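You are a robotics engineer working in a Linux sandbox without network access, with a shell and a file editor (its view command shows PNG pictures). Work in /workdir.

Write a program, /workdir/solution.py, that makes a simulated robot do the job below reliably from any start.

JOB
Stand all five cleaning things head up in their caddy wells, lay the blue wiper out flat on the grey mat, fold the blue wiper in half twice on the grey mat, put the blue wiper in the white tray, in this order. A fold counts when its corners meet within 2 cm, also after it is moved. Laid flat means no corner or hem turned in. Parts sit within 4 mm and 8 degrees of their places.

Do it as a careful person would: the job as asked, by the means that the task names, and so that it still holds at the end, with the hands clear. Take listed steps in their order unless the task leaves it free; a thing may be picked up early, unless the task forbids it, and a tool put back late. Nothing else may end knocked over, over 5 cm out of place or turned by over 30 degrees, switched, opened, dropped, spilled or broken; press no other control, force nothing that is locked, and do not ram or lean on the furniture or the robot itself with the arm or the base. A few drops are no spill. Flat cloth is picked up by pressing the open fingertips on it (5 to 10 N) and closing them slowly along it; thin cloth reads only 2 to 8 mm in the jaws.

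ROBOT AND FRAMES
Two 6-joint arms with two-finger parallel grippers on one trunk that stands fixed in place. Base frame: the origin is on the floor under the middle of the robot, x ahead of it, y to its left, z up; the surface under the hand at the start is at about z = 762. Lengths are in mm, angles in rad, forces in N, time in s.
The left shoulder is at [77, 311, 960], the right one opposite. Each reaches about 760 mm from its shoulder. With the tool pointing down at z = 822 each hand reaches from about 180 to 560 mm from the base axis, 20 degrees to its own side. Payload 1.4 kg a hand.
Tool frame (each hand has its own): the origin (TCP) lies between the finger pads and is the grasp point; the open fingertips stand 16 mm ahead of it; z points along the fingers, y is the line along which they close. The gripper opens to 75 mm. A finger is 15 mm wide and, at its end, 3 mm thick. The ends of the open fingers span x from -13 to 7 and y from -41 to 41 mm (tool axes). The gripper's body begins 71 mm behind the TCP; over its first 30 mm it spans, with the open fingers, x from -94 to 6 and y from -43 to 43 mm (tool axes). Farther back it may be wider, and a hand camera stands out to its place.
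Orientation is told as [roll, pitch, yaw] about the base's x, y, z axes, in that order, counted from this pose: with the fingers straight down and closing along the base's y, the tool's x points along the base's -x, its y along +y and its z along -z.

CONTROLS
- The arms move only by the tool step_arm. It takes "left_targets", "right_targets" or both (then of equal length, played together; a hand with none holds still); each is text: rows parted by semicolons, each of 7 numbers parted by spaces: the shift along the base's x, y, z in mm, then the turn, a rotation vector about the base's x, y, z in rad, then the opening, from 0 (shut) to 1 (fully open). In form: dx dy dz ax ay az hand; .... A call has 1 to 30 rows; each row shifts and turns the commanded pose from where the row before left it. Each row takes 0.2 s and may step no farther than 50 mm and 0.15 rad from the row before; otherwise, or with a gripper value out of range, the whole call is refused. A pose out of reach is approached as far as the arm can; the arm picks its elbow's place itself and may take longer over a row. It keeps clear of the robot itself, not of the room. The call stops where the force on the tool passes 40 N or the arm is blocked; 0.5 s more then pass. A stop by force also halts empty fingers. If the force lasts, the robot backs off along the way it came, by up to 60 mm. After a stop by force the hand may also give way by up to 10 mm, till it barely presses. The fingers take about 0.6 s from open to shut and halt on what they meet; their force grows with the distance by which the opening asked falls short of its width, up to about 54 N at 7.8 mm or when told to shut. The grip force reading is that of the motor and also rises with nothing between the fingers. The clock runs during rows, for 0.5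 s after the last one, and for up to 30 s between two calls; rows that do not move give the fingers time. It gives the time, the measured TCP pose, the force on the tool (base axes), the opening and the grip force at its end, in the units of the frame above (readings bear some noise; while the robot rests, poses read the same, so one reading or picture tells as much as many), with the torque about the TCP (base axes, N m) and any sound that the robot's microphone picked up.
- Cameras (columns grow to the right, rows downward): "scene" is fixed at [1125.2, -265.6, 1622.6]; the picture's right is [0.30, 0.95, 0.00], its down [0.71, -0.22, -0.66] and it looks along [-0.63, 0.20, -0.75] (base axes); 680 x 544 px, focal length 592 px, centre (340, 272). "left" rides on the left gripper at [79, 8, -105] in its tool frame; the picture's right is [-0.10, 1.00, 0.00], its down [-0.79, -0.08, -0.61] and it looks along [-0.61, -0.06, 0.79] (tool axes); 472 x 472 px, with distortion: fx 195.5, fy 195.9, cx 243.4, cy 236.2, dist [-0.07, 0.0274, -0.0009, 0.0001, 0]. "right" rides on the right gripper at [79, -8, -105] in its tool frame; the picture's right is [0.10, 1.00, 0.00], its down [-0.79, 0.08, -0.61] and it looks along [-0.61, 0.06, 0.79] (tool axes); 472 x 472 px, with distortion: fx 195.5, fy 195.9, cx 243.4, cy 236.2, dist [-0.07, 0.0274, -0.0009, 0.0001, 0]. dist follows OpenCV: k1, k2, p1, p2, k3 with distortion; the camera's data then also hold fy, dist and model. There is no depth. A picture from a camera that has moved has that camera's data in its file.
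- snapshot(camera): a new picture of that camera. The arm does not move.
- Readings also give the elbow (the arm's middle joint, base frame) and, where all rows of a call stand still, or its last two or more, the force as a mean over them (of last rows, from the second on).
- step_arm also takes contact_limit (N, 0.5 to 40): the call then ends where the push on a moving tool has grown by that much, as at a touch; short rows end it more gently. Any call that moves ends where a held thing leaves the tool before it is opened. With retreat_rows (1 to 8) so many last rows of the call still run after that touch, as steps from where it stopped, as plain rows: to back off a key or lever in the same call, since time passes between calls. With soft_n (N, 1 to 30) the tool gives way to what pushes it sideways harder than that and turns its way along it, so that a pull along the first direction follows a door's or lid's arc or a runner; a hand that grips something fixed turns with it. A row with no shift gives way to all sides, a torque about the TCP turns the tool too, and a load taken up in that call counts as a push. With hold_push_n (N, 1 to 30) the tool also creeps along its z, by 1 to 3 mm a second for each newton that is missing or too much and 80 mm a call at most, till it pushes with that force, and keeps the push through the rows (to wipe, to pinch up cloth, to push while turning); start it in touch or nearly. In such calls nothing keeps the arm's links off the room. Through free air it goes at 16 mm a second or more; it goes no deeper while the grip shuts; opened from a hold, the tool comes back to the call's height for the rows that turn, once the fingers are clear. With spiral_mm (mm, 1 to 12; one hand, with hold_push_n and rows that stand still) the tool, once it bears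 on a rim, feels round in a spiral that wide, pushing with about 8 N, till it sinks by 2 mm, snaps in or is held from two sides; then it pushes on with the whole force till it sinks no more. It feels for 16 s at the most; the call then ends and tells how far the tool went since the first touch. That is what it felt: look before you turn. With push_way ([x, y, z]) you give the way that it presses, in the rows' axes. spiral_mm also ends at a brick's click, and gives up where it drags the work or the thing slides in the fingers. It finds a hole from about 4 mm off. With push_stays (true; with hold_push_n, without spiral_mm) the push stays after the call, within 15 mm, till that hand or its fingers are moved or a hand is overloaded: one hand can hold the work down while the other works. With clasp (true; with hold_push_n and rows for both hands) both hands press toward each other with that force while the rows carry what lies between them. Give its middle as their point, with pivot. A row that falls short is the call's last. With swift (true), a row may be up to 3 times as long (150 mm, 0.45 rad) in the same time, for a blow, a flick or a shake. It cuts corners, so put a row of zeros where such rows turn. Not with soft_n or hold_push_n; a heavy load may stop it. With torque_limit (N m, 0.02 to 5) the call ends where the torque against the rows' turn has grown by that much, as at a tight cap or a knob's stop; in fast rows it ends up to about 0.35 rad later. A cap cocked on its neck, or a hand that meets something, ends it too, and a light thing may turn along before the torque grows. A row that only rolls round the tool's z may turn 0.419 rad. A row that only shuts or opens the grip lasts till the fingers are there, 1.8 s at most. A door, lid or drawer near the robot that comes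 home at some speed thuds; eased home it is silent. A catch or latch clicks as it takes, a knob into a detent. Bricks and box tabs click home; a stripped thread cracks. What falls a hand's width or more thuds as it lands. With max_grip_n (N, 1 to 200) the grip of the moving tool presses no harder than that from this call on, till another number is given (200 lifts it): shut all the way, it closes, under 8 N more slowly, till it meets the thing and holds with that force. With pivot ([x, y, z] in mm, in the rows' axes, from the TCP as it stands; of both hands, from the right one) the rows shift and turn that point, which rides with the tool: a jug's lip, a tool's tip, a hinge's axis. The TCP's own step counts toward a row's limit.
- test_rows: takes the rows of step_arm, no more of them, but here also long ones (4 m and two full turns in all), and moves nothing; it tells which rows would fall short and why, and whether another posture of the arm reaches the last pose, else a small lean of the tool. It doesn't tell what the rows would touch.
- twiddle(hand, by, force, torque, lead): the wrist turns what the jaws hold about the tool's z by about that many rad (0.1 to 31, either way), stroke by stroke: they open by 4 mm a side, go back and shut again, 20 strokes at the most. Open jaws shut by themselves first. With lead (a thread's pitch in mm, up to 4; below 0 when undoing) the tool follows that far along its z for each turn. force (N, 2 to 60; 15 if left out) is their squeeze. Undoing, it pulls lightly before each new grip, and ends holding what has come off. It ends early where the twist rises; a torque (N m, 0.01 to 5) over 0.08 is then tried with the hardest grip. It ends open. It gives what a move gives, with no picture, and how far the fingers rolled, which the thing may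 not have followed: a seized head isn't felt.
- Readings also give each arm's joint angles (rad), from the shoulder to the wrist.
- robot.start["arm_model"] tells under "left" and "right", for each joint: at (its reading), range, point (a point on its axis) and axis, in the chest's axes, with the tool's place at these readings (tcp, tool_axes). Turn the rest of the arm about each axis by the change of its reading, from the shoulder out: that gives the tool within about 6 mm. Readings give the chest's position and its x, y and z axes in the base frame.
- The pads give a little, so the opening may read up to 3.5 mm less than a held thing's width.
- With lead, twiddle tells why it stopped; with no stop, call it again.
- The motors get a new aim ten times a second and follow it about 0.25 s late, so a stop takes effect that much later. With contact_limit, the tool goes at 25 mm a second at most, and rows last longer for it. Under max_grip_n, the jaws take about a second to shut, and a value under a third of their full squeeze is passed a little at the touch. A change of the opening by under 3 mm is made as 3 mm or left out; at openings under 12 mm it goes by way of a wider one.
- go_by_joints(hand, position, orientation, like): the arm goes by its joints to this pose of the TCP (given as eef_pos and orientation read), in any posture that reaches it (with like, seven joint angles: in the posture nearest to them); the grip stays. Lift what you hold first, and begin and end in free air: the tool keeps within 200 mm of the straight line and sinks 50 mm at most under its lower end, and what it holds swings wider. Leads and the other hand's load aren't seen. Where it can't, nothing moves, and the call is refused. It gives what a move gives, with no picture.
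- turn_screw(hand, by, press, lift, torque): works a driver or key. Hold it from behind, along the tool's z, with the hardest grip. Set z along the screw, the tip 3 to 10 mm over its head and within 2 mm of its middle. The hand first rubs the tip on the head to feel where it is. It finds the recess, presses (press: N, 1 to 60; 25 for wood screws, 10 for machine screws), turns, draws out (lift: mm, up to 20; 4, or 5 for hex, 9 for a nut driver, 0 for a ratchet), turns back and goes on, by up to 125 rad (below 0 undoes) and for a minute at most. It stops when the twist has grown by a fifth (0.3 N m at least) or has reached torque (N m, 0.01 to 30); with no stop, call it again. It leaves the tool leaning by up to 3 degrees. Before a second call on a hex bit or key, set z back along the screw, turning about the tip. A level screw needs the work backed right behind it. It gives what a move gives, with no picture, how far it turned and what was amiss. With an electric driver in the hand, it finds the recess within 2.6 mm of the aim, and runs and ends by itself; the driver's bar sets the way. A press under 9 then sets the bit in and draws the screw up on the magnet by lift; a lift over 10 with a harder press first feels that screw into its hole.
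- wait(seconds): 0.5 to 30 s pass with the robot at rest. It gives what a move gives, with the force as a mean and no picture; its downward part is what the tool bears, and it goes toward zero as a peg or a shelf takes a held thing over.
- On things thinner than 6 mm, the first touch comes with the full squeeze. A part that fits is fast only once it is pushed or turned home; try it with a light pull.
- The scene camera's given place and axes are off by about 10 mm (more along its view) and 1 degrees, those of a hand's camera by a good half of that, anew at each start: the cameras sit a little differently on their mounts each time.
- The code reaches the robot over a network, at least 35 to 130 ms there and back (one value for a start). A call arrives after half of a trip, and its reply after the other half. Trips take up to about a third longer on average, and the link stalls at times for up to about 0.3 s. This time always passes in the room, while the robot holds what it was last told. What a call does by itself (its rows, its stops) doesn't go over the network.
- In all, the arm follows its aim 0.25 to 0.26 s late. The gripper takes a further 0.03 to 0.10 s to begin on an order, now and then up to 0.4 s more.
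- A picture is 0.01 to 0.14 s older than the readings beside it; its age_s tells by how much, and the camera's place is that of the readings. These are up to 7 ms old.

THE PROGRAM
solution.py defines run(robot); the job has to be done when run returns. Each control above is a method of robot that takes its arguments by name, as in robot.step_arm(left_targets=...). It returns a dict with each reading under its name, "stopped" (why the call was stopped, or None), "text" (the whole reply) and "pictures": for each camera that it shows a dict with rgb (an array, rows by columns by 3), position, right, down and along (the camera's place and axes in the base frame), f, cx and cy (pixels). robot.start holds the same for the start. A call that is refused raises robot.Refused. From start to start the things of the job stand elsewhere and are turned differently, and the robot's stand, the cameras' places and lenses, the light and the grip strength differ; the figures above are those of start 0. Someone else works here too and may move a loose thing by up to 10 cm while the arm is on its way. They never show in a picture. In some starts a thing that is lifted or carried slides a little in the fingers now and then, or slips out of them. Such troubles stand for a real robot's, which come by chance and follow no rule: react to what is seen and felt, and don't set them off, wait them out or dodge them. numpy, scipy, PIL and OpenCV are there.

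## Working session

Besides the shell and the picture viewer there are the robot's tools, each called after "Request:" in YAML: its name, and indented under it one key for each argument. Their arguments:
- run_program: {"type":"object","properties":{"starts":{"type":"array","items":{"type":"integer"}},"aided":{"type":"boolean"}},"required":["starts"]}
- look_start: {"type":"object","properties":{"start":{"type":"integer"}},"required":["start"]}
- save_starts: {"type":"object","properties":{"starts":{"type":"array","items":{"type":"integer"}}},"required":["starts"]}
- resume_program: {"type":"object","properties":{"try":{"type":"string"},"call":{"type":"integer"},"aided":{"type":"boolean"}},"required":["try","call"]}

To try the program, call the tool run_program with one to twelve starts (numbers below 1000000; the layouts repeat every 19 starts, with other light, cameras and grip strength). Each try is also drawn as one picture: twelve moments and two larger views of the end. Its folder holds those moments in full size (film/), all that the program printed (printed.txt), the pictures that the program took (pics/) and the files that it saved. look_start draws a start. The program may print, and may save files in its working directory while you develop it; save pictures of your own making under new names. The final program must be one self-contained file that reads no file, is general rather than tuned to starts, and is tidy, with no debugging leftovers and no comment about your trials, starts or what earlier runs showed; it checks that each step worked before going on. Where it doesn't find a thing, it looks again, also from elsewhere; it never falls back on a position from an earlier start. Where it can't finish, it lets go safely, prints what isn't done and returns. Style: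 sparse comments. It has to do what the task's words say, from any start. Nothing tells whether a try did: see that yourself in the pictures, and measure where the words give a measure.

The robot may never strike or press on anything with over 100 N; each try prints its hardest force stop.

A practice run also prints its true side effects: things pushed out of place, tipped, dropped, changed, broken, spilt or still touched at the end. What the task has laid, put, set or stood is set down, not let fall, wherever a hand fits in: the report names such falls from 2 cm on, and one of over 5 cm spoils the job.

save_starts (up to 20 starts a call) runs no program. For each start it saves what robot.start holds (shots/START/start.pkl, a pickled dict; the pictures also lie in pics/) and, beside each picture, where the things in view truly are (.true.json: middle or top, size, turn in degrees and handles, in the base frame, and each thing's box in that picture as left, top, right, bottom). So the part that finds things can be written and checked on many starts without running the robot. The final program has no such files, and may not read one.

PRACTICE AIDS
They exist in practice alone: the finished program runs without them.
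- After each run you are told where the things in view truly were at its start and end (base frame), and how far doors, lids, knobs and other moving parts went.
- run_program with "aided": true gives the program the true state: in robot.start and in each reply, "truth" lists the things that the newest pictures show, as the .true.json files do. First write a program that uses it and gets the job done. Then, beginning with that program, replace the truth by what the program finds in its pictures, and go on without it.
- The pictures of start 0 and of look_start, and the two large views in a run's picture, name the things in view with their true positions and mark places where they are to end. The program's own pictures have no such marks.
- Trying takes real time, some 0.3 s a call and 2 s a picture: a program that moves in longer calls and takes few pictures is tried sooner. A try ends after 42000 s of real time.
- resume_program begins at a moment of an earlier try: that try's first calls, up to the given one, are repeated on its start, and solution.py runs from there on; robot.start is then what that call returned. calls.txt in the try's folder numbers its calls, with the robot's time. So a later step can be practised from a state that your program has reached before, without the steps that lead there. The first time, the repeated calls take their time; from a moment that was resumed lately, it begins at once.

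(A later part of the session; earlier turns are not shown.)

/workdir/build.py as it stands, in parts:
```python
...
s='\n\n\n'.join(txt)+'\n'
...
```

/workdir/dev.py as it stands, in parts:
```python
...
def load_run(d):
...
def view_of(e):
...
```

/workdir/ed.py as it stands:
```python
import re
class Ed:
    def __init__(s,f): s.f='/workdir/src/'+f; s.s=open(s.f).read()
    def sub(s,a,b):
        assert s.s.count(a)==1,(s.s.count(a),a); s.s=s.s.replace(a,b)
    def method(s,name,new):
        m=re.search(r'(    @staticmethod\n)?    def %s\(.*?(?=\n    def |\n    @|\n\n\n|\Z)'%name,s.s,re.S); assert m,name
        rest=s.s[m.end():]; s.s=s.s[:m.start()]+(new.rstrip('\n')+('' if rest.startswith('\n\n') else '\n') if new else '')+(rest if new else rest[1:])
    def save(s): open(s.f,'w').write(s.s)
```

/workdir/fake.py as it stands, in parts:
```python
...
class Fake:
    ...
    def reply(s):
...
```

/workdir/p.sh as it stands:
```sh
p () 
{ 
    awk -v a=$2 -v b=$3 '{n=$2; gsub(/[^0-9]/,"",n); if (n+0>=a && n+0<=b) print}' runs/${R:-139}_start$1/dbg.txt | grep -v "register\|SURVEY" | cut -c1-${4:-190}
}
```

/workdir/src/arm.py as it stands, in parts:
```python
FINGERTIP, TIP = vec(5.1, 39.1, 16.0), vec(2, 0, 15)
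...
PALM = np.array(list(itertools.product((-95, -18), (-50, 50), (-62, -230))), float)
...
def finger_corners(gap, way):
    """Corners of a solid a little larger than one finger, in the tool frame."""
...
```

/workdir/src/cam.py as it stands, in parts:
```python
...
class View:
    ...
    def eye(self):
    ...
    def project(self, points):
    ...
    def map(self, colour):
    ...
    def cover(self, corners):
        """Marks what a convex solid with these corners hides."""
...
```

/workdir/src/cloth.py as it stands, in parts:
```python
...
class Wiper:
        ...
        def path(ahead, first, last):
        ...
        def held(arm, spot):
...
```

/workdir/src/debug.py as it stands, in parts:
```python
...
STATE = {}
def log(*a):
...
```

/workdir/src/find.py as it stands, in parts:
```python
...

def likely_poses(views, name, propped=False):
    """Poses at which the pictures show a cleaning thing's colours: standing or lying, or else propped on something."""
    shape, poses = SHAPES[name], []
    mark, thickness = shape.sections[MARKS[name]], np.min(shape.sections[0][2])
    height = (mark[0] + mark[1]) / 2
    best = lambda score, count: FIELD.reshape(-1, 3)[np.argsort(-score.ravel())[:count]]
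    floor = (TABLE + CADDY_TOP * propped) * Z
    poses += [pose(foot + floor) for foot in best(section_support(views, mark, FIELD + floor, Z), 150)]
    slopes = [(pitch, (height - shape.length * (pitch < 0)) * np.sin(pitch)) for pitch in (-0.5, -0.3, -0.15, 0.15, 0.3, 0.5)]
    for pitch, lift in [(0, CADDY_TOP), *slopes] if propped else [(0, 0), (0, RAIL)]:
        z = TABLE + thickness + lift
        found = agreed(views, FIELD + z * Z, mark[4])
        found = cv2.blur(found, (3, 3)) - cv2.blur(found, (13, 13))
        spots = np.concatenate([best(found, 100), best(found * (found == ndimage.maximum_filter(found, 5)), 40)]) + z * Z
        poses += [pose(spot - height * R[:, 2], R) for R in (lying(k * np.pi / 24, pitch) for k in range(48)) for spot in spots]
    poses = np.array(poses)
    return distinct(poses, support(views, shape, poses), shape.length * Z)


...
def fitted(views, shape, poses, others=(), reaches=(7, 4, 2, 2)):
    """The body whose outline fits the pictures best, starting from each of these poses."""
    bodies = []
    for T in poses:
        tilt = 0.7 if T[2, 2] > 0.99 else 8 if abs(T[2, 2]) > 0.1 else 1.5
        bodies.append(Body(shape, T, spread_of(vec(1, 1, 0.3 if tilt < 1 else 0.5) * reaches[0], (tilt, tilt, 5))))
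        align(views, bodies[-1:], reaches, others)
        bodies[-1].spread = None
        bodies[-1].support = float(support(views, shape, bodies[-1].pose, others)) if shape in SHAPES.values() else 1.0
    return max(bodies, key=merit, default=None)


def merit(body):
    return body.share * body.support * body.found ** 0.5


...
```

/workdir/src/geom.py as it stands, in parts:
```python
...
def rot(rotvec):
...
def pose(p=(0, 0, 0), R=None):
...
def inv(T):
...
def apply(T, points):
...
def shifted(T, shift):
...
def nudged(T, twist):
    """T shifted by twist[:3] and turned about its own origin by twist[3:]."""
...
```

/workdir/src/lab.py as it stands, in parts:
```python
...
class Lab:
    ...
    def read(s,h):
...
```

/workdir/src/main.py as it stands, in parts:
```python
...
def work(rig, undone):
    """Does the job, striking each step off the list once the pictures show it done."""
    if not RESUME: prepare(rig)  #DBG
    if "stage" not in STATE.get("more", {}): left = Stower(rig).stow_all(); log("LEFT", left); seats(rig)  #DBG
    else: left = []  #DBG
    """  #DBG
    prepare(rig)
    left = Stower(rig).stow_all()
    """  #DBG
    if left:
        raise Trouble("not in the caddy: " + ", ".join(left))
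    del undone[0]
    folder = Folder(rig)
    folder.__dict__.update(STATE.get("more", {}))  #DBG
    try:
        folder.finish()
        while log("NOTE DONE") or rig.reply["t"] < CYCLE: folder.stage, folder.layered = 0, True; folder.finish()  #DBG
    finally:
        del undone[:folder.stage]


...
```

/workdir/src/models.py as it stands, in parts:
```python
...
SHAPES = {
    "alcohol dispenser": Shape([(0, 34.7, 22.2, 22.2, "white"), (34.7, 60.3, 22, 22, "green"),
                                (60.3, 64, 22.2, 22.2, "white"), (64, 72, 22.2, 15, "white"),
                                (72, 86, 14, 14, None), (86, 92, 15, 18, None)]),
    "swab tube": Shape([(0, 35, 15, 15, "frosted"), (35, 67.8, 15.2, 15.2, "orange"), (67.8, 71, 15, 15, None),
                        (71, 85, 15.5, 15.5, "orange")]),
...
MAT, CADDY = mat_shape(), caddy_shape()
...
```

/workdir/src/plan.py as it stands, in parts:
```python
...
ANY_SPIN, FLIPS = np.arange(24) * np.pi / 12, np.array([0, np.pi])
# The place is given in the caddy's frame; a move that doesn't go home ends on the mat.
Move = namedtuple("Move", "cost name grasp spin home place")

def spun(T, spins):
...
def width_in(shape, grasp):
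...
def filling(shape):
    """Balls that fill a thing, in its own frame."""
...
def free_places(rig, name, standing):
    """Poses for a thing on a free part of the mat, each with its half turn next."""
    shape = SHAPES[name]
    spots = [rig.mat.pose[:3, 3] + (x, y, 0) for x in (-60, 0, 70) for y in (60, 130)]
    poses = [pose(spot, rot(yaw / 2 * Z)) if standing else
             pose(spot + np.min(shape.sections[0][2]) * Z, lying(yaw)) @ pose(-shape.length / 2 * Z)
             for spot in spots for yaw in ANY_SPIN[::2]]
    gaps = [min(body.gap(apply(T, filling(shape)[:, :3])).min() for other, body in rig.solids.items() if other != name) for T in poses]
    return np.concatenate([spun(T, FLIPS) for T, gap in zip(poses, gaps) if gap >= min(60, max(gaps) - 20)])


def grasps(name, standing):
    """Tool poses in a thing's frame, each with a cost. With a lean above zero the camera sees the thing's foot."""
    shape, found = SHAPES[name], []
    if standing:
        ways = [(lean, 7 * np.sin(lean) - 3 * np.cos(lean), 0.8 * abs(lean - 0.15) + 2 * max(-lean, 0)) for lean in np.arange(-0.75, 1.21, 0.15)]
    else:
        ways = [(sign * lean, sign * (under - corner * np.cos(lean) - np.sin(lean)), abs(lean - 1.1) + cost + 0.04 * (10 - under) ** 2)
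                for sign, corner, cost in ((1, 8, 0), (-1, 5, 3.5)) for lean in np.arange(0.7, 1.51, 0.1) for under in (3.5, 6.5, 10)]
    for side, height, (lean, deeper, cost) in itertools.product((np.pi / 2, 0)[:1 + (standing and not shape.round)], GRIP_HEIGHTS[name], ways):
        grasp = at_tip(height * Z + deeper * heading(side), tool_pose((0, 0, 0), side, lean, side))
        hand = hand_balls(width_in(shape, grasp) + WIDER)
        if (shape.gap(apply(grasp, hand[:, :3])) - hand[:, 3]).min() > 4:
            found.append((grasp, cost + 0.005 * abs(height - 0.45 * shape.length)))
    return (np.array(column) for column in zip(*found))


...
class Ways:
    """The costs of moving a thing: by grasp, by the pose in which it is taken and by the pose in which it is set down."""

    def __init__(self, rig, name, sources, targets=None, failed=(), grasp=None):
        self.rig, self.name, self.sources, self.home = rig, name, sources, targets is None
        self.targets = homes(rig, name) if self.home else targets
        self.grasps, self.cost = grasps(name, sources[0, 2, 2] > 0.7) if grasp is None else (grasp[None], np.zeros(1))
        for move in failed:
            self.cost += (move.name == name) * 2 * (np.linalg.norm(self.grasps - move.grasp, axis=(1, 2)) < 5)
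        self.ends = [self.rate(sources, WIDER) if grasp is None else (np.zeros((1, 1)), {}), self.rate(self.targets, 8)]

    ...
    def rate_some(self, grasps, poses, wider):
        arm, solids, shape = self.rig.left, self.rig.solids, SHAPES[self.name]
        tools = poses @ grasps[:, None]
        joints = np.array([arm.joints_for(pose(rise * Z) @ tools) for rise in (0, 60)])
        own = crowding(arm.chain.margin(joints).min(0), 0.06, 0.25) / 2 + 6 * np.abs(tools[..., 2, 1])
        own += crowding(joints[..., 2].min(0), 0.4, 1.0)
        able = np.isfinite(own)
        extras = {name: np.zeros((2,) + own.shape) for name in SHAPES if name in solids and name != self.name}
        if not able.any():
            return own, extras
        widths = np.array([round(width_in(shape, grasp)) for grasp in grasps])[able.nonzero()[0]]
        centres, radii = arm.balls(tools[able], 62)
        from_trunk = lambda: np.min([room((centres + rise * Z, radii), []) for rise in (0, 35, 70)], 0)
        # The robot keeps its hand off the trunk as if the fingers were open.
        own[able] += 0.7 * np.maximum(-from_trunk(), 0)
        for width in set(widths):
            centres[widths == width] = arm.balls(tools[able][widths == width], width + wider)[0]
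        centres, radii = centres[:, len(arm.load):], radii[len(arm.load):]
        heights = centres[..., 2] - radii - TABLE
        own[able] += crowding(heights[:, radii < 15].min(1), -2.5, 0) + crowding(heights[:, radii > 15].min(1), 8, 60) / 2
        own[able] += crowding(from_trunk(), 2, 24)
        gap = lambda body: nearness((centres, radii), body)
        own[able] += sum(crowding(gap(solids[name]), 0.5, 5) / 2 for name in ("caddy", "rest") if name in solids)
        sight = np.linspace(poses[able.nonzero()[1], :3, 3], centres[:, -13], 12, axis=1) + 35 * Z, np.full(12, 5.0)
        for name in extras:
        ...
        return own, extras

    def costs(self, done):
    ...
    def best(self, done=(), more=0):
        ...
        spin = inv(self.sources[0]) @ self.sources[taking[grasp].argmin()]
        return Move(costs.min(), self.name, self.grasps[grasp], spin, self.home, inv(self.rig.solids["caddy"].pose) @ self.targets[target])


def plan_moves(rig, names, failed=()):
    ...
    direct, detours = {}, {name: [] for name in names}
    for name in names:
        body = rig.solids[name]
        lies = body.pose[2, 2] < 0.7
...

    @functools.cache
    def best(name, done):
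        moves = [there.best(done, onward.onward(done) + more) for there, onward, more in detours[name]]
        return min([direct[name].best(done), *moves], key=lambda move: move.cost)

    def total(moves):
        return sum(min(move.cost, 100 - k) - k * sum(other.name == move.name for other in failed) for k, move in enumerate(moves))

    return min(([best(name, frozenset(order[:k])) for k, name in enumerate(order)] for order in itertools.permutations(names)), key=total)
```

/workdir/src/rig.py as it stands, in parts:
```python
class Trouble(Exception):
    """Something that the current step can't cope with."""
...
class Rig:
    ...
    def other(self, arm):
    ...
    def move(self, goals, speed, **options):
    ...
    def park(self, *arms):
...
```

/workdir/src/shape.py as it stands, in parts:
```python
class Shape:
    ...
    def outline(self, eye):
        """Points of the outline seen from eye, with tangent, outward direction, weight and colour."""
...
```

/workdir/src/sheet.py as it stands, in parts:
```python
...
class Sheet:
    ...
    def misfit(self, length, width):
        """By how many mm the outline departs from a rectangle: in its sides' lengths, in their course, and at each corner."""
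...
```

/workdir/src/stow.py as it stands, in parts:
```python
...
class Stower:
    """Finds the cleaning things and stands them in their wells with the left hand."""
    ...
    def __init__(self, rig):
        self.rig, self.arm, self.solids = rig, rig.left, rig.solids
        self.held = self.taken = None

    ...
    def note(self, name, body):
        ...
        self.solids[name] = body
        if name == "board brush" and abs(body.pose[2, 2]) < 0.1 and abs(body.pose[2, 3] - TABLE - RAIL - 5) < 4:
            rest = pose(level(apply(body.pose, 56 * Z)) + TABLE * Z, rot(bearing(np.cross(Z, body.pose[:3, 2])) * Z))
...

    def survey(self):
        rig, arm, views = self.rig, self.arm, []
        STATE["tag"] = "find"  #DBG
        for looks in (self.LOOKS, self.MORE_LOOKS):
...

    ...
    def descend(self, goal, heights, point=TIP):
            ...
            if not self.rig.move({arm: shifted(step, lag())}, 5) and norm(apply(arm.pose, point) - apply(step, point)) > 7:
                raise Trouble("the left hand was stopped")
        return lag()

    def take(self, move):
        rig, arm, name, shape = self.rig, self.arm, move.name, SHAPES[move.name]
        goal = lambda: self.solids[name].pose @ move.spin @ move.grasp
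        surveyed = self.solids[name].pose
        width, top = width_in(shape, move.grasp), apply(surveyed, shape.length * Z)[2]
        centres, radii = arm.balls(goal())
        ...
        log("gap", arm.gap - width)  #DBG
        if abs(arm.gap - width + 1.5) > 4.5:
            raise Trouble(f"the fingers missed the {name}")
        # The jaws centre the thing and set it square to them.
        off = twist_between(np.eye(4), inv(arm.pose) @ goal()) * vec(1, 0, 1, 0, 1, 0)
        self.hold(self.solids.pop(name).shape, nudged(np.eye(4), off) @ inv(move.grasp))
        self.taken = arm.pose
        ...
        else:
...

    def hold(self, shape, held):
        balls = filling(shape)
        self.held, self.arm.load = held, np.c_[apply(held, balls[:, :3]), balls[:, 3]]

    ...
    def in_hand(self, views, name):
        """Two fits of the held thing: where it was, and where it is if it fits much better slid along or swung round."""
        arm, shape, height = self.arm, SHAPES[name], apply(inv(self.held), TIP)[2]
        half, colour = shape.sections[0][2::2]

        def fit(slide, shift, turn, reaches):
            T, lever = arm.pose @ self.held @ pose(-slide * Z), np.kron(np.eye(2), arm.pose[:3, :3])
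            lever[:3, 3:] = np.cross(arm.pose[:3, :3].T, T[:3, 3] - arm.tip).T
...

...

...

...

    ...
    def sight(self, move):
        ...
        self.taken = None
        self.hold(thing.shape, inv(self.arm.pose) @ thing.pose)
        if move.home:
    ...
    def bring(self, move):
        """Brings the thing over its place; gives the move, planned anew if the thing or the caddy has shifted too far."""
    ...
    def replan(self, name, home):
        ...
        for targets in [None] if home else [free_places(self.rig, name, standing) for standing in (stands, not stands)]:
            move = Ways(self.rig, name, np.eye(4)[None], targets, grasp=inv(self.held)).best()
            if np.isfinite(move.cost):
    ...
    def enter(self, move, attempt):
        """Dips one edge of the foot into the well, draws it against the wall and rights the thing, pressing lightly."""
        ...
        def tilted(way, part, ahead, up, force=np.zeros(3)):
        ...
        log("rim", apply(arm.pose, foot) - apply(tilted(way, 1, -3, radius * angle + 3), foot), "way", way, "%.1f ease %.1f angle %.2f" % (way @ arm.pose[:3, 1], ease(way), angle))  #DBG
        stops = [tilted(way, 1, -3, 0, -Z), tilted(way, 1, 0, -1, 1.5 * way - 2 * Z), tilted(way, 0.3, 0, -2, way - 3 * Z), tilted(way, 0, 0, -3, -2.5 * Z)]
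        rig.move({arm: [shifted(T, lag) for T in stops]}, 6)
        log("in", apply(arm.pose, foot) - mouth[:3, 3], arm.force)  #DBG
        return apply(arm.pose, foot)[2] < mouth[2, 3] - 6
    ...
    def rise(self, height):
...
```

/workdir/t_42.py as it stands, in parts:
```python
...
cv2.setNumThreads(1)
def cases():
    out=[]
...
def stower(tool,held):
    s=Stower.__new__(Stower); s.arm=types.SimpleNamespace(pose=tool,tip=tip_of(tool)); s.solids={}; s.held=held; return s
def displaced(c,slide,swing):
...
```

```bash
cd /workdir && cat > t_52.py <<'EOF'
exec(open('t_42.py').read().split('def cases')[0])
ims=[]
for a in sys.argv[1:]:
    run,n=a.split(':'); D=load_run('runs/'+run.replace('_','_start')); e=next(e for e in D['log'] if e['n']==int(n)); v=view_of(e)
    im=cv2.resize(v.raw[...,::-1].copy(),None,fx=4,fy=4,interpolation=cv2.INTER_CUBIC)
    for name,T in e['bodies'].items():
        sh=SHAPES.get(name,CADDY)
        for p in v.project(apply(T,sh.outline(apply(inv(T),v.eye))[0])): cv2.circle(im,tuple(map(int,p*4+2)),1,(0,0,255),-1)
        if name in SHAPES: c=(v.project(T[:3,3])*4).astype(int)
    im=cv2.copyMakeBorder(im,500,500,500,500,0); ims.append(im[c[1]+50:c[1]+900,c[0]+100:c[0]+900])
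cv2.imwrite('v/a.png',np.hstack(ims))
EOF
python3 t_52.py 150_328:187 150_324:185
```

```text
(no output)
```

View /workdir/v/a.png

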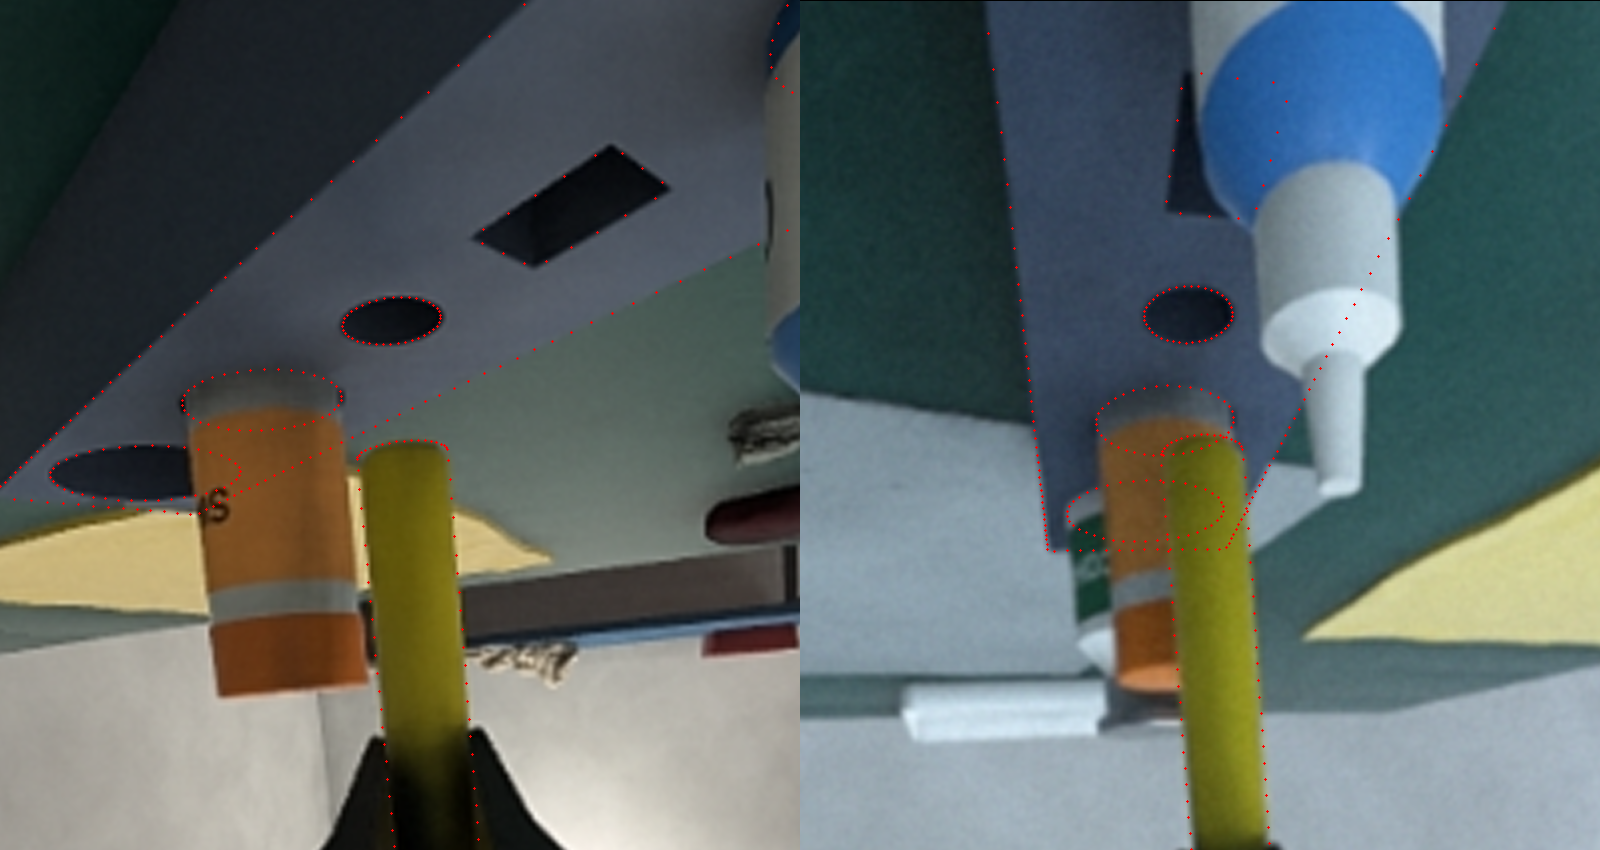

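```bash
cd /workdir && source p.sh; export R=150; (p 328 170 240 130; p 328 305 372;  p 324 170 240) | grep " rim \|\] in " | paste - - | sed 's/\[[0-9]* #[0-9]*\]//g; s/ease.*angle//; s/  */ /g'; grep -n "def pushing" -A14 src/arm.py; python3 - <<'EOF'
import glob,re,collections
cnt=collections.defaultdict(collections.Counter); stood=collections.Counter()
for f in sorted(glob.glob('/workdir/runs/1[1-5]*/dbg.txt')):
    name=None;k=0; fell=None
    for l in open(f):
        m=re.search(r'MOVE (\w+ \w+) (True|False).* up (-?\d)',l)
        if m: name=m[1];k=0; home=m[2]=='True'; up=m[3]=='1'; fell=None
        if '] rim ' in l: k+=1
        m=re.search(r'\] home \[(.*?)\]',l)
        if m and home and float(m[1].split()[2])<20: cnt[name][k]+=1
        if m and not home: stood[name,up]+=1; fell=(name,up)
        if "doesn't go into" in l: cnt[name][99]+=1; home=False; up=False
        m=re.search(r'locate (\w+) .*tilt (\d+)/(\d+)',l)
        if m and fell and fell[1] and fell[0].split()[1].startswith(m[1]) and int(m[3])>45: stood[name,'fell']+=1; print(f,name); fell=None
for n in cnt: print(n,sorted(cnt[n].items()))
print(stood)
EOF
```

```text
 rim [-0.2 -0.4 0. ] way [-1. 0.3 0. ] -0.0 0.29	 in [ 4.5 -0.9 0.5] [-0.4 -0.7 2.5]
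 rim [ 1.1 -0.3 1.3] way [-0.9 -0.5 0. ] -0.7 0.29	 in [ 3.4 1.4 -0.1] [-0.2 -0.2 1.8]
 rim [-0.2 0. -0.8] way [-0.3 -1. 0. ] -1.0 0.29	 in [ 1.3 2.4 -0.5] [ 0.5 -1. 1.3]
 rim [ 0.1 -0.2 0.2] way [-1. 0.3 0. ] -0.0 0.29	 in [ 4. -1.3 -0.5] [-3.4 -0.6 5.3]
 rim [-0.7 -0.1 -1. ] way [-0.9 -0.5 0. ] -0.7 0.29	 in [ 3.4 2.9 -0.6] [-3.1 -1.5 2.8]
 rim [0.2 0.2 0.5] way [0.9 0.5 0. ] 0.7 0.29	 in [-1.7 -1.7 -0.6] [-2.6 0.6 6.7]
 rim [-0.8 -0.6 0.1] way [-1. 0.3 0. ] 0.0 0.29	 in [ 3.7 -1.2 -0.1] [-0.8 0.3 4.3]
 rim [ 0.2 -0.1 0.4] way [-0.9 -0.5 0. ] -0.7 0.29	 in [ 4.1 2.8 -0.4] [-1.1 -0.3 2.1]
 rim [-0.4 0.4 -0.4] way [-0.3 -1. 0. ] -1.0 0.29	 in [ 2.1 0.3 -0.3] [1.6 1. 1.6]
 rim [0.2 0.3 1. ] way [-1. 0.3 0. ] 0.7 0.24	 in [4.8 0. 1.3] [-0.5 1.1 3.3]
 rim [ 1.1 -0.4 0.8] way [-1. 0.3 0. ] 0.7 0.24	 in [3.4 0.1 1.2] [-3.5 0. 3.4]
 rim [-1.4 0. -0.8] way [-0.3 -1. 0. ] -0.7 0.24	 in [5.4 2.3 1.3] [-0.5 -0.1 2.9]
 rim [-0.3 0.1 0.2] way [-0.3 -1. 0. ] -0.7 0.24	 in [ 4.8 -0.7 0.1] [-3.3 0.1 4.5]
 rim [-0.2 0.9 0.5] way [-1. 0.3 0. ] 0.7 0.24	 in [3.8 1.3 0.7] [-2. -0.2 3.1]
 rim [0.1 0.8 0.3] way [-1. 0.3 0. ] 0.7 0.24	 in [ 3.1 -0.1 0.5] [-2.1 -0.7 4.4]
 rim [-0.2 -0.6 0.4] way [-0.3 -1. 0. ] -0.7 0.24	 in [ 6.3 -1.8 0.6] [-0.4 -1.1 1.9]
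 rim [-1.1 -0.1 -1. ] way [-1. 0.3 0. ] 0.7 0.24	 in [2.1 3. 0.6] [ 2.7 -0.2 2.6]
 rim [-0.4 -0.3 0.3] way [-0.3 -1. 0. ] -0.7 0.24	 in [ 7.5 -2. 1. ] [-0.7 -1.6 2.5]
 rim [-0. -0.8 0.9] way [-1. 0.2 0. ] -0.7 0.29	 in [2.3 0.2 2.3] [-1.7 -0.3 2.9]
 rim [-0.7 -0.4 -0.8] way [-1. 0.2 0. ] -0.7 0.29	 in [0.5 0.9 0.9] [-1. -0.3 2.6]
 rim [-0.9 0.3 -1.2] way [0.9 0.5 0. ] 1.0 0.29	 in [ 2.9 -2.7 1.7] [0.9 0.4 5.4]
 rim [0.2 0. 0. ] way [-1. 0.2 0. ] -0.7 0.29	 in [-0.4 -1.1 0.7] [-2.3 0.3 2.8]
 rim [ 0. 0.5 -1.3] way [-1. 0.2 0. ] -0.7 0.29	 in [-0.8 1.9 0.2] [-3.3 0.2 3.7]
 rim [0.3 0.2 1.1] way [0.9 0.5 0. ] 1.0 0.29	 in [ 2. -3.5 2.4] [0.1 1.2 5.9]
 rim [-0.1 -0.3 0.8] way [-1. 0.2 0. ] -0.7 0.29	 in [-0.3 -0.2 0.6] [-1.3 -0.8 3.1]
 rim [-0.9 0.1 -0.6] way [-1. 0.2 0. ] -0.7 0.29	 in [0.7 0.7 0.8] [-0.8 0. 2.6]
 rim [-1. 0.8 -0.9] way [0.9 0.5 0. ] 1.0 0.29	 in [-0.1 -2.9 1.5] [0.9 0.5 4.7]
68:    def pushing(self, T, force, point=TIP):
69-        """The aim at which the soft joints make the tool, held up at T, push with this force."""
70-        q = self.joints_for(T)
71-        tool, points, axes = self.chain.frames(q)
72-        torques = (np.cross(apply(tool, point) - points, force) * axes).sum(1) / 1000
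73-        return T @ inv(self.tool_at(q)) @ self.tool_at(q + torques / self.STIFFNESS)
74-
75-    def reaches(self, T, margin=0.04):
76-        return self.chain.margin(self.joints_for(np.asarray(T))) > margin
77-
78-    def balls(self, T, gap=None):
79-        """Centres and radii of balls that fill the load, the hand and the arm at tool poses T."""
80-        hand = np.r_[self.load, hand_balls(self.gap if gap is None else gap)]
81-        T = np.asarray(T)
82-        points = self.chain.frames(self.joints_for(T))[1]
/workdir/runs/150_start322/dbg.txt board brush
alcohol dispenser [(1, 123), (2, 2), (99, 1)]
swab tube [(1, 124), (4, 1), (99, 1)]
gel bottle [(1, 116), (2, 8), (3, 1)]
flux pen [(0, 2), (1, 113), (2, 6), (3, 5), (4, 1), (5, 1), (99, 3)]
board brush [(0, 4), (1, 96), (2, 21), (3, 6), (5, 4), (99, 3)]
Counter({('flux pen', False): 52, ('board brush', True): 12, ('board brush', False): 8, ('alcohol dispenser', False): 2, ('swab tube', False): 1, ('board brush', 'fell'): 1})
```

```bash
cd /workdir && cat > t_53.py <<'EOF'
import glob,re,collections,sys,numpy as np
A=collections.defaultdict(list); v=lambda s:np.array(s.split(),float)
for f in sorted(glob.glob('/workdir/runs/%s*/dbg.txt'%sys.argv[1])):
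    for l in open(f):
        m=re.search(r'MOVE (\w+ \w+)',l)
        if m: name=m[1];k=0
        m=re.search(r'\] rim \[(.*?)\] way \[(.*?)\]',l)
        if m: k+=1; way=v(m[2])
        m=re.search(r'\] in \[(.*?)\]',l)
        if m: p=v(m[1]); A[name,min(k,2),p[2]<-6].append(p[:2]@way[:2])
for k in sorted(A):
    a=np.array(A[k]); print(k[0],k[1],bool(k[2]),len(a),np.percentile(a,[10,50,90]).round(1) if len(a)>12 else a.round())
EOF
python3 t_53.py '1[1-5]'; grep -n "STIFFNESS" src/arm.py | head -3
```

```text
alcohol dispenser 1 False 3 [2. 1. 2.]
alcohol dispenser 1 True 123 [-1.2  1.5  9.7]
alcohol dispenser 2 False 8 [-6.  9. -6. -5. -1. -4. -6. -2.]
alcohol dispenser 2 True 2 [2. 1.]
board brush 1 False 33 [-3.3 -1.3  1.1]
board brush 1 True 96 [-2.   1.3  4.3]
board brush 2 False 43 [-3.8 -0.2 10.2]
board brush 2 True 30 [-1.9  2.2  4.8]
flux pen 1 False 15 [-5.5 -2.9  2.7]
flux pen 1 True 113 [-2.2  1.2  3.5]
flux pen 2 False 35 [-4.  -1.5  1.2]
flux pen 2 True 12 [ 1.  0. -3.  1. -3.  1.  0.  0.  0.  1. -3. -0.]
gel bottle 1 False 9 [-1.  2. -1. -3. -4. -2.  0. -0.  1.]
gel bottle 1 True 116 [-0.8  2.3  5.2]
gel bottle 2 False 1 [1.]
gel bottle 2 True 9 [ 2.  1.  3.  0. -0.  3. -0. -0. -3.]
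swab tube 1 False 3 [  5. -11.  -7.]
swab tube 1 True 124 [-1.2  1.6  8.6]
swab tube 2 False 14 [-6.8  0.4  8.3]
swab tube 2 True 2 [ 1. 12.]
30:    STIFFNESS = vec(80, 80, 80, 10, 10, 10)
73:        return T @ inv(self.tool_at(q)) @ self.tool_at(q + torques / self.STIFFNESS)
```

```bash
cd /workdir && source p.sh; export R=150; p 325 176 262 150 | grep -v "locate [^b]\|locate bot\|caddy"; python3 t_52.py 150_325:185 150_325:183 2>&1 | tail -1; python3 pv.py 4 400 150_325:185,191,192,209
```

```text
[306 #176] rim [0.  0.  0.3] way [-0.2 -1.   0. ] -0.7 ease 7.3 angle 0.17
[310 #177] in [ -2.    1.2 -14.1] [-1.   1.1 -0.2]
[312 #178] home [-1.4  0.9 -0.1] [-0.1  0.6  3.6]
[315 #181] MOVE board brush True cost 2.5 lean 1.3 h86 up 1
[317 #183] confirm bru s0.49 f43 u0.90 [-2.8 -2.2  4.8] tilt 83/90 0.90 44/88
[319 #185] confirm bru s0.43 f94 u0.95 [-2.7 -0.8  3.1] tilt 85/90 0.90 60/131
[324 #189] at [1.2 1.4 0.9] [ 0.7 -0.8  0.9]
[326 #190] gap -8.3
[326 #190] TROUBLE the fingers missed the board brush l reach 0.85 0/2 j2 beam 124 room -4 board brush apart 454
[339 #204] search board brush False 0.52 0.94 90 [331. 334. 773.] -0.024877837398504674
[339 #204] locate bru s0.52 f90 u0.94 [ 2.1 -2.1  1.4] tilt 91/90 
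[339 #204] MOVE board brush True cost 1.8 lean 1.2 h76 up 1
[344 #206] confirm bru s0.38 f30 u0.90 [ 2.4 -3.6  0.6] tilt 92/90 0.90 30/77
[346 #208] TROUBLE the board brush isn't where it was seen l reach 0.33 14/15 j3 beam 142 room 123 board brush apart 450
[356 #219] locate bru s0.53 f91 u0.94 [ 2.1 -2.8  0.4] tilt 92/90 
[356 #219] MOVE board brush True cost 2.2 lean 1.1 h66 up 1
[361 #221] confirm bru s0.48 f35 u0.90 [-0.1 -3.5  0.6] tilt 92/90 0.90 36/74
[363 #223] confirm bru s0.51 f89 u0.95 [ 5.9 -2.2  4.7] tilt 91/90 0.90 52/97
[368 #227] at [ 0.2  0.2 -0.7] [-0.2  0.1 -0.2]
[369 #228] gap -8.7
[369 #228] TROUBLE the fingers missed the board brush l reach 0.67 1/2 j3 beam 142 room -4 board brush apart 444
[382 #242] locate bru s0.56 f97 u0.95 [ 1.2 -1.1  0.9] tilt 92/90 
[382 #242] MOVE board brush True cost 2.7 lean 1.1 h56 up 1
[387 #244] confirm bru s0.47 f35 u0.90 [-1.1 -2.5  1.4] tilt 92/90 0.90 36/74
[389 #246] confirm bru s0.41 f77 u0.95 [-2.3 -2.9  2.2] tilt 91/90 0.90 49/114
[394 #250] at [-0.9  0.5 -0.6] [0.9 0.1 0.6]
[395 #251] gap -8.7
[395 #251] TROUBLE the fingers missed the board brush l reach 0.72 1/2 j3 beam 135 room -4 board brush apart 446Traceback (most recent call last):
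  File "/workdir/pv.py", line 13, in <module>
    ims+=[ims[0]*0]*(-len(ims)%nc)
          ~~~^^^
IndexError: list index out of range
```

View /workdir/v/a.png

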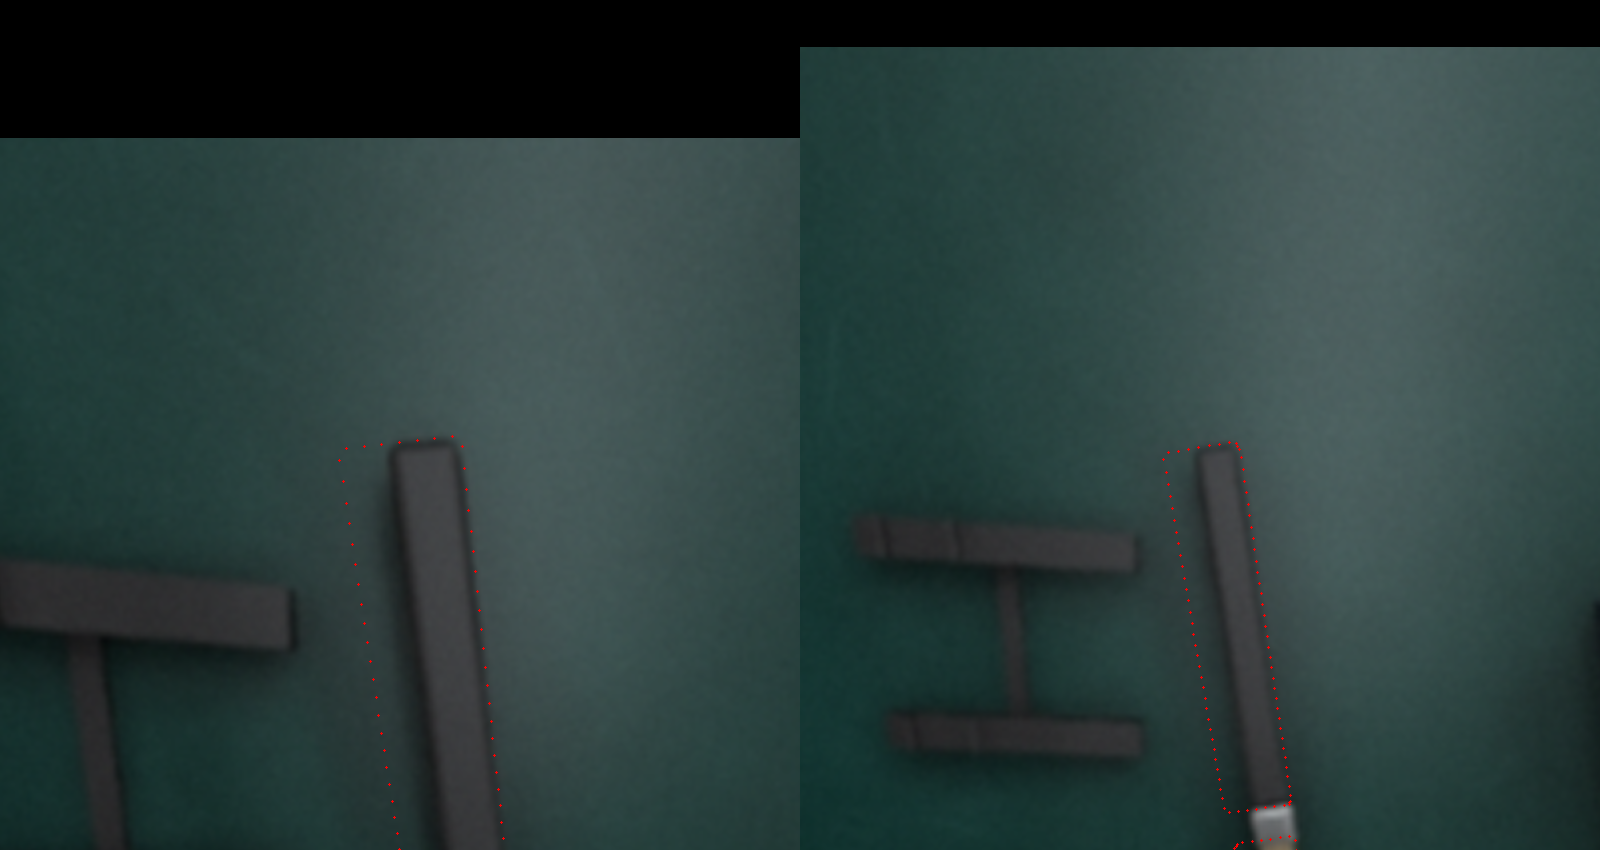

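```bash
cd /workdir && cat > e_156.py <<'EOF'
from ed import Ed
e=Ed('find.py')
e.sub('''    bodies = []
    for T in poses:
        tilt''','''    bodies = []
    if shape is SHAPES["board brush"]:
        poses = [*poses, *(rolled(T) for T in poses if T[2, 2] < 0.7)]
    for T in poses:
        tilt''')
e.sub('''def likely_poses(''','''def on_edge(T):
    return abs(T[2, 0]) > 0.7


def rolled(T):
    """The pose of the brush when tipped from its broad side onto its edge, or back."""
    return shifted(T @ pose(R=rot(np.pi / 2 * Z)), (-5 if on_edge(T) else 5) * Z)


def likely_poses(''')
e.sub("return body.share * body.support * body.found ** 0.5","return body.share * body.support * body.found ** 0.5 * (0.8 if on_edge(body.pose) else 1)")
e.save()

e=Ed('plan.py')
e.sub('"cost name grasp spin home place"','"cost arm name grasp spin home place"')
e.sub('''    gaps = [min(body.gap''','''    poses += [rolled(T) for T in poses if not standing and not shape.round]
    gaps = [min(body.gap''')
e.sub("def grasps(name, standing):","def grasps(name, source):")
e.sub('''    shape, found = SHAPES[name], []
    if standing:''','''    shape, standing, found = SHAPES[name], source[2, 2] > 0.7, []
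    sides = (np.pi / 2, 0) if standing and not shape.round else (0 if on_edge(source) else np.pi / 2,)
    if standing:''')
e.sub("itertools.product((np.pi / 2, 0)[:1 + (standing and not shape.round)], ","itertools.product(sides, ")
e.sub('''    def __init__(self, rig, name, sources, targets=None, failed=(), grasp=None):
        self.rig, self.name, self.sources, self.home = rig, name, sources, targets is None''','''    def __init__(self, rig, arm, name, sources, targets=None, failed=(), grasp=None):
        self.rig, self.arm, self.name, self.sources, self.home = rig, arm, name, sources, targets is None''')
e.sub("grasps(name, sources[0, 2, 2] > 0.7)","grasps(name, sources[0])")
e.sub("arm, solids, shape = self.rig.left,","arm, solids, shape = self.arm,")
e.sub("Move(costs.min(), self.name,","Move(costs.min(), self.arm, self.name,")
a=e.s.index("    for name in names:\n        body = rig.solids[name]"); b=e.s.index("    def total(moves)")
e.s=e.s[:a]+'''
    @functools.cache
    def best(name, done):
        moves = [there.best(done, onward.onward(done) + more) for there, onward, more in detours[name]]
        return min([direct[name].best(done), *moves], key=lambda move: move.cost)

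    for name in names:
        body = rig.solids[name]
        lies = body.pose[2, 2] < 0.7
        sources = spun(body.pose, FLIPS if not body.shape.round else rolls if lies else ANY_SPIN)
        direct[name] = Ways(rig, rig.left, name, sources, failed=failed)
        # On the mat the left hand can take a thing anew from a better side; the right one fetches what has strayed.
        for arm, judge, bound in ((rig.left, max, 4), (rig.right, min, 20)):
            if judge(best(name, frozenset(done)).cost for done in ((), names)) > bound:
                for standing in (True, False)[:1 + (lies or body.shape.length > 100)]:
                    stops = free_places(rig, name, standing)
                    there, onward = Ways(rig, arm, name, sources, stops, failed), Ways(rig, rig.left, name, stops, failed=failed)
                    detours[name].append((there, onward, 1 + standing * body.shape.length / 40))
                best.cache_clear()

'''+e.s[b:]
e.save()

e=Ed('stow.py')
e.sub("self.held = self.taken = None","self.held = self.gripped = self.taken = None")
e.sub('''        rig, arm, views = self.rig, self.arm, []
''','''        rig, arm, views = self.rig, self.rig.left, []
        rig.park(rig.right)
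''')
e.sub('''        surveyed = self.solids[name].pose
''','''        surveyed, self.arm = self.solids[name].pose, arm
        rig.park(rig.other(arm))
''')
e.sub("rig, arm, name, shape = self.rig, self.arm, move.name","rig, arm, name, shape = self.rig, move.arm, move.name")
e.sub('raise Trouble("the left hand was stopped")','raise Trouble(f"the {arm.side} hand was stopped")')
e.sub('''        if abs(arm.gap - width + 1.5) > 4.5:
''','''        misfit = lambda grasp: abs(arm.gap - width_in(shape, grasp) + 1.5)
        grasp = min(move.grasp, pose(R=rot(np.pi / 2 * Z)) @ move.grasp, key=misfit)
        if misfit(grasp) > 4.5:
''')
e.sub("nudged(np.eye(4), off) @ inv(move.grasp))","nudged(np.eye(4), off) @ inv(grasp))")
e.sub('''    def hold(self, shape, held):
        balls = filling(shape)
''','''    def hold(self, shape, held, anew=True):
        balls = filling(shape)
        self.gripped = held if anew else self.gripped
''')
e.sub("apply(inv(self.held), TIP)[2]","apply(inv(self.gripped), TIP)[2]")
e.sub("T, lever = arm.pose @ self.held @","T, lever = arm.pose @ self.gripped @")
e.sub("self.hold(thing.shape, inv(self.arm.pose) @ thing.pose)","self.hold(thing.shape, inv(self.arm.pose) @ thing.pose, thing is not near)")
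e.sub("Ways(self.rig, name, np.eye","Ways(self.rig, self.arm, name, np.eye")
e.sub('''name == "board brush" and abs(body.pose[2, 2]) < 0.1 and''','''name == "board brush" and abs(body.pose[2, 1]) > 0.99 and''')
e.sub('''        stops = [tilted(way, 1, -3, 0, -Z), tilted(way, 1, 0, -1, 1.5 * way - 2 * Z), tilted(way, 0.3, 0, -2, way - 3 * Z), tilted(way, 0, 0, -3, -2.5 * Z)]
        rig.move({arm: [shifted(T, lag) for T in stops]}, 6)
''','''        stops = [tilted(way, 1, -3, 0, -Z), tilted(way, 1, 0, -1, 1.5 * way - 2 * Z), tilted(way, 0.3, 0, -2, way - 3 * Z), tilted(way, 0, 0, -3, -2.5 * Z)]
        STATE.get("draw", lambda self, stops, lag, *_: rig.move({arm: [shifted(T, lag) for T in stops]}, 6))(self, stops, lag, way, mouth, tilted)
''')
e.save()
EOF
PYTHONPATH=. python3 e_156.py; ./m.sh; sed -i 's/s.held=held;/s.held=s.gripped=held;/' t_42.py; cat src/debug.py | head -120 | grep -n "def \|RESUME" ; cat > t_54.py <<'EOF'
exec(open('ua.py').read())
import time
compare=lambda *a,**k:None
name='board brush'; out=[]
for d in sorted(glob.glob('runs/1[345]*_start*/log.pkl')):
    d=d[:-8]; D=load_run(d); L=[e for e in D['log'] if 'file' in e]
    if not L or not os.path.exists(L[0]['file']): continue
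    row=[]
    for k,e in enumerate(L):
        T=e.get('bodies',{}).get(name)
        if T is None or T[2,2]>0.7 or e['tag'] not in('hover','find'): continue
        vs=[view_of(x) for x in (L[k-4:k+1] if e['tag']=='find' else [x for x in L[k-1:k+1] if x['tag']=='hover'])]
        for v,x in zip(vs,L[k+1-len(vs):k+1]):
            if x['cam']=='left':
                for c in (PALM,finger_corners(x['gaps']['left'],-1),finger_corners(x['gaps']['left'],1)): v.cover(apply(x['tools']['left'],c))
        ms=[]; keep=merit
        def merit(b): ms.append(keep(b)); return ms[-1]
        fitted(vs,SHAPES[name],[T]); merit=keep; row.append(e['tag'][0]+'%.1f'%(ms[1]/ms[0])); out.append(ms[1]/ms[0])
    if row and max(float(r[1:]) for r in row)>0.65: print(d,*row[:12])
print(len(out),np.percentile(out,[10,50,80]))
EOF
python3 t_54.py
```

```text
5:def log(*a):
9:    def __init__(s, robot):
11:    def __getattr__(s, name):
13:        def call(**k):
18:def record(rig, view, picture):
26:def dump(rig, **more):
31:def truth(rig, name):
33:def checkpoint(rig, name, **more):
40:def restore(robot):
41:    Ds = [pickle.loads(zlib.decompress(base64.b64decode(r))) for r in RESUME]
51:def fixed(rig, p):
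54:def own_corners(rig):
57:def report(w):
63:def miss_of(w):
66:def pairs(w, tag):
71:def judge(w, what, *points):
75:def why():
83:RESUME = None
84:def compare(rig, tag, name, b, *more):
90:def seats(rig):
99:def trace(rig, arm, rows, o):
105:def late():
runs/138_start168 f0.5 h0.3 h0.2 f0.5 h0.2 h0.2 f0.8 f0.7 f0.6 f0.6 h0.4 f0.7
runs/142_start191 f0.6 f0.7 h0.3 h0.2
runs/142_start194 f0.6 f0.7 h0.2 h0.3
runs/150_start325 f0.4 h0.2 h0.2 f1.3 h1.6 h1.0 f1.8 h2.1 f1.4 h1.5 h1.3 f1.5
runs/150_start328 f0.6 f0.7 f0.7 h0.2 h0.2 f0.4 h0.3 f0.5 f0.7 h0.3 h0.3
326 [0.2  0.32 0.63]
```

```bash
cd /workdir && sed 's/^    del undone\[0\]/    return/' src/main.py > src/exp_d.py && cat >> src/exp_d.py <<'EOF'


def draw_A(self, stops, lag, way, mouth, tilted): self.rig.move({self.arm: [shifted(T, lag) for T in stops]}, 6)
def draw_C(self, stops, lag, way, mouth, tilted):
    draw_A(self, [stops[0], tilted(way, 1, 0, -1, 2.5 * way - 2 * Z), tilted(way, 0.3, 0, -2, 2.5 * way - 3 * Z), tilted(way, 0, 0, -3, way - 2.5 * Z)], lag, way, mouth, tilted)
def draw_B(self, stops, lag, way, mouth, tilted, target=0):
    arm, more = self.arm, 0
    for part in (stops[:2], stops[2:3]):
        self.rig.move({arm: [shifted(T, lag + more * way) for T in part]}, 6)
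        off = apply(arm.pose, self.held[:3, 3]) - mouth[:3, 3]
        STATE["offs"] += [round(off @ way, 1), round(off[2], 1)]
        if target - off @ way > 0.7 and off[2] > -6:
            more += min(target - off @ way + 1, 3.5)
            self.rig.move({arm: shifted(part[-1], lag + more * way)}, 6)
    self.rig.move({arm: shifted(stops[3], lag + more * way / 2)}, 6)
def draw_D(self, stops, lag, way, mouth, tilted): draw_B(self, stops, lag, way, mouth, tilted, 2)
real_set_down = Stower.set_down
def set_down(self, move):
    rng = np.random.default_rng(int(self.rig.reply["t"] * 10))
    for k in range(0 if not move.home else 4 if SHAPES[move.name].length > 100 else 1):
        off = np.r_[rng.normal(0, 1.3, 2), 0]
        for v in rng.permutation(list("ABCD")):
            move = self.bring(move)
            caddy = self.solids["caddy"]; keep = caddy.pose; caddy.pose = shifted(keep, off)
            STATE["draw"], STATE["offs"] = globals()["draw_" + v], []
            ok = self.enter(move, 0); caddy.pose = keep
            log("TRIAL", move.name.split()[1], v, int(ok), *STATE["offs"])
            self.rise(38 if ok else 25)
    STATE["draw"] = draw_B; STATE["offs"] = []
    return real_set_down(self, move)
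Stower.set_down = set_down
EOF
python3 build.py src/exp_d.py
```

```text
(no output)
```

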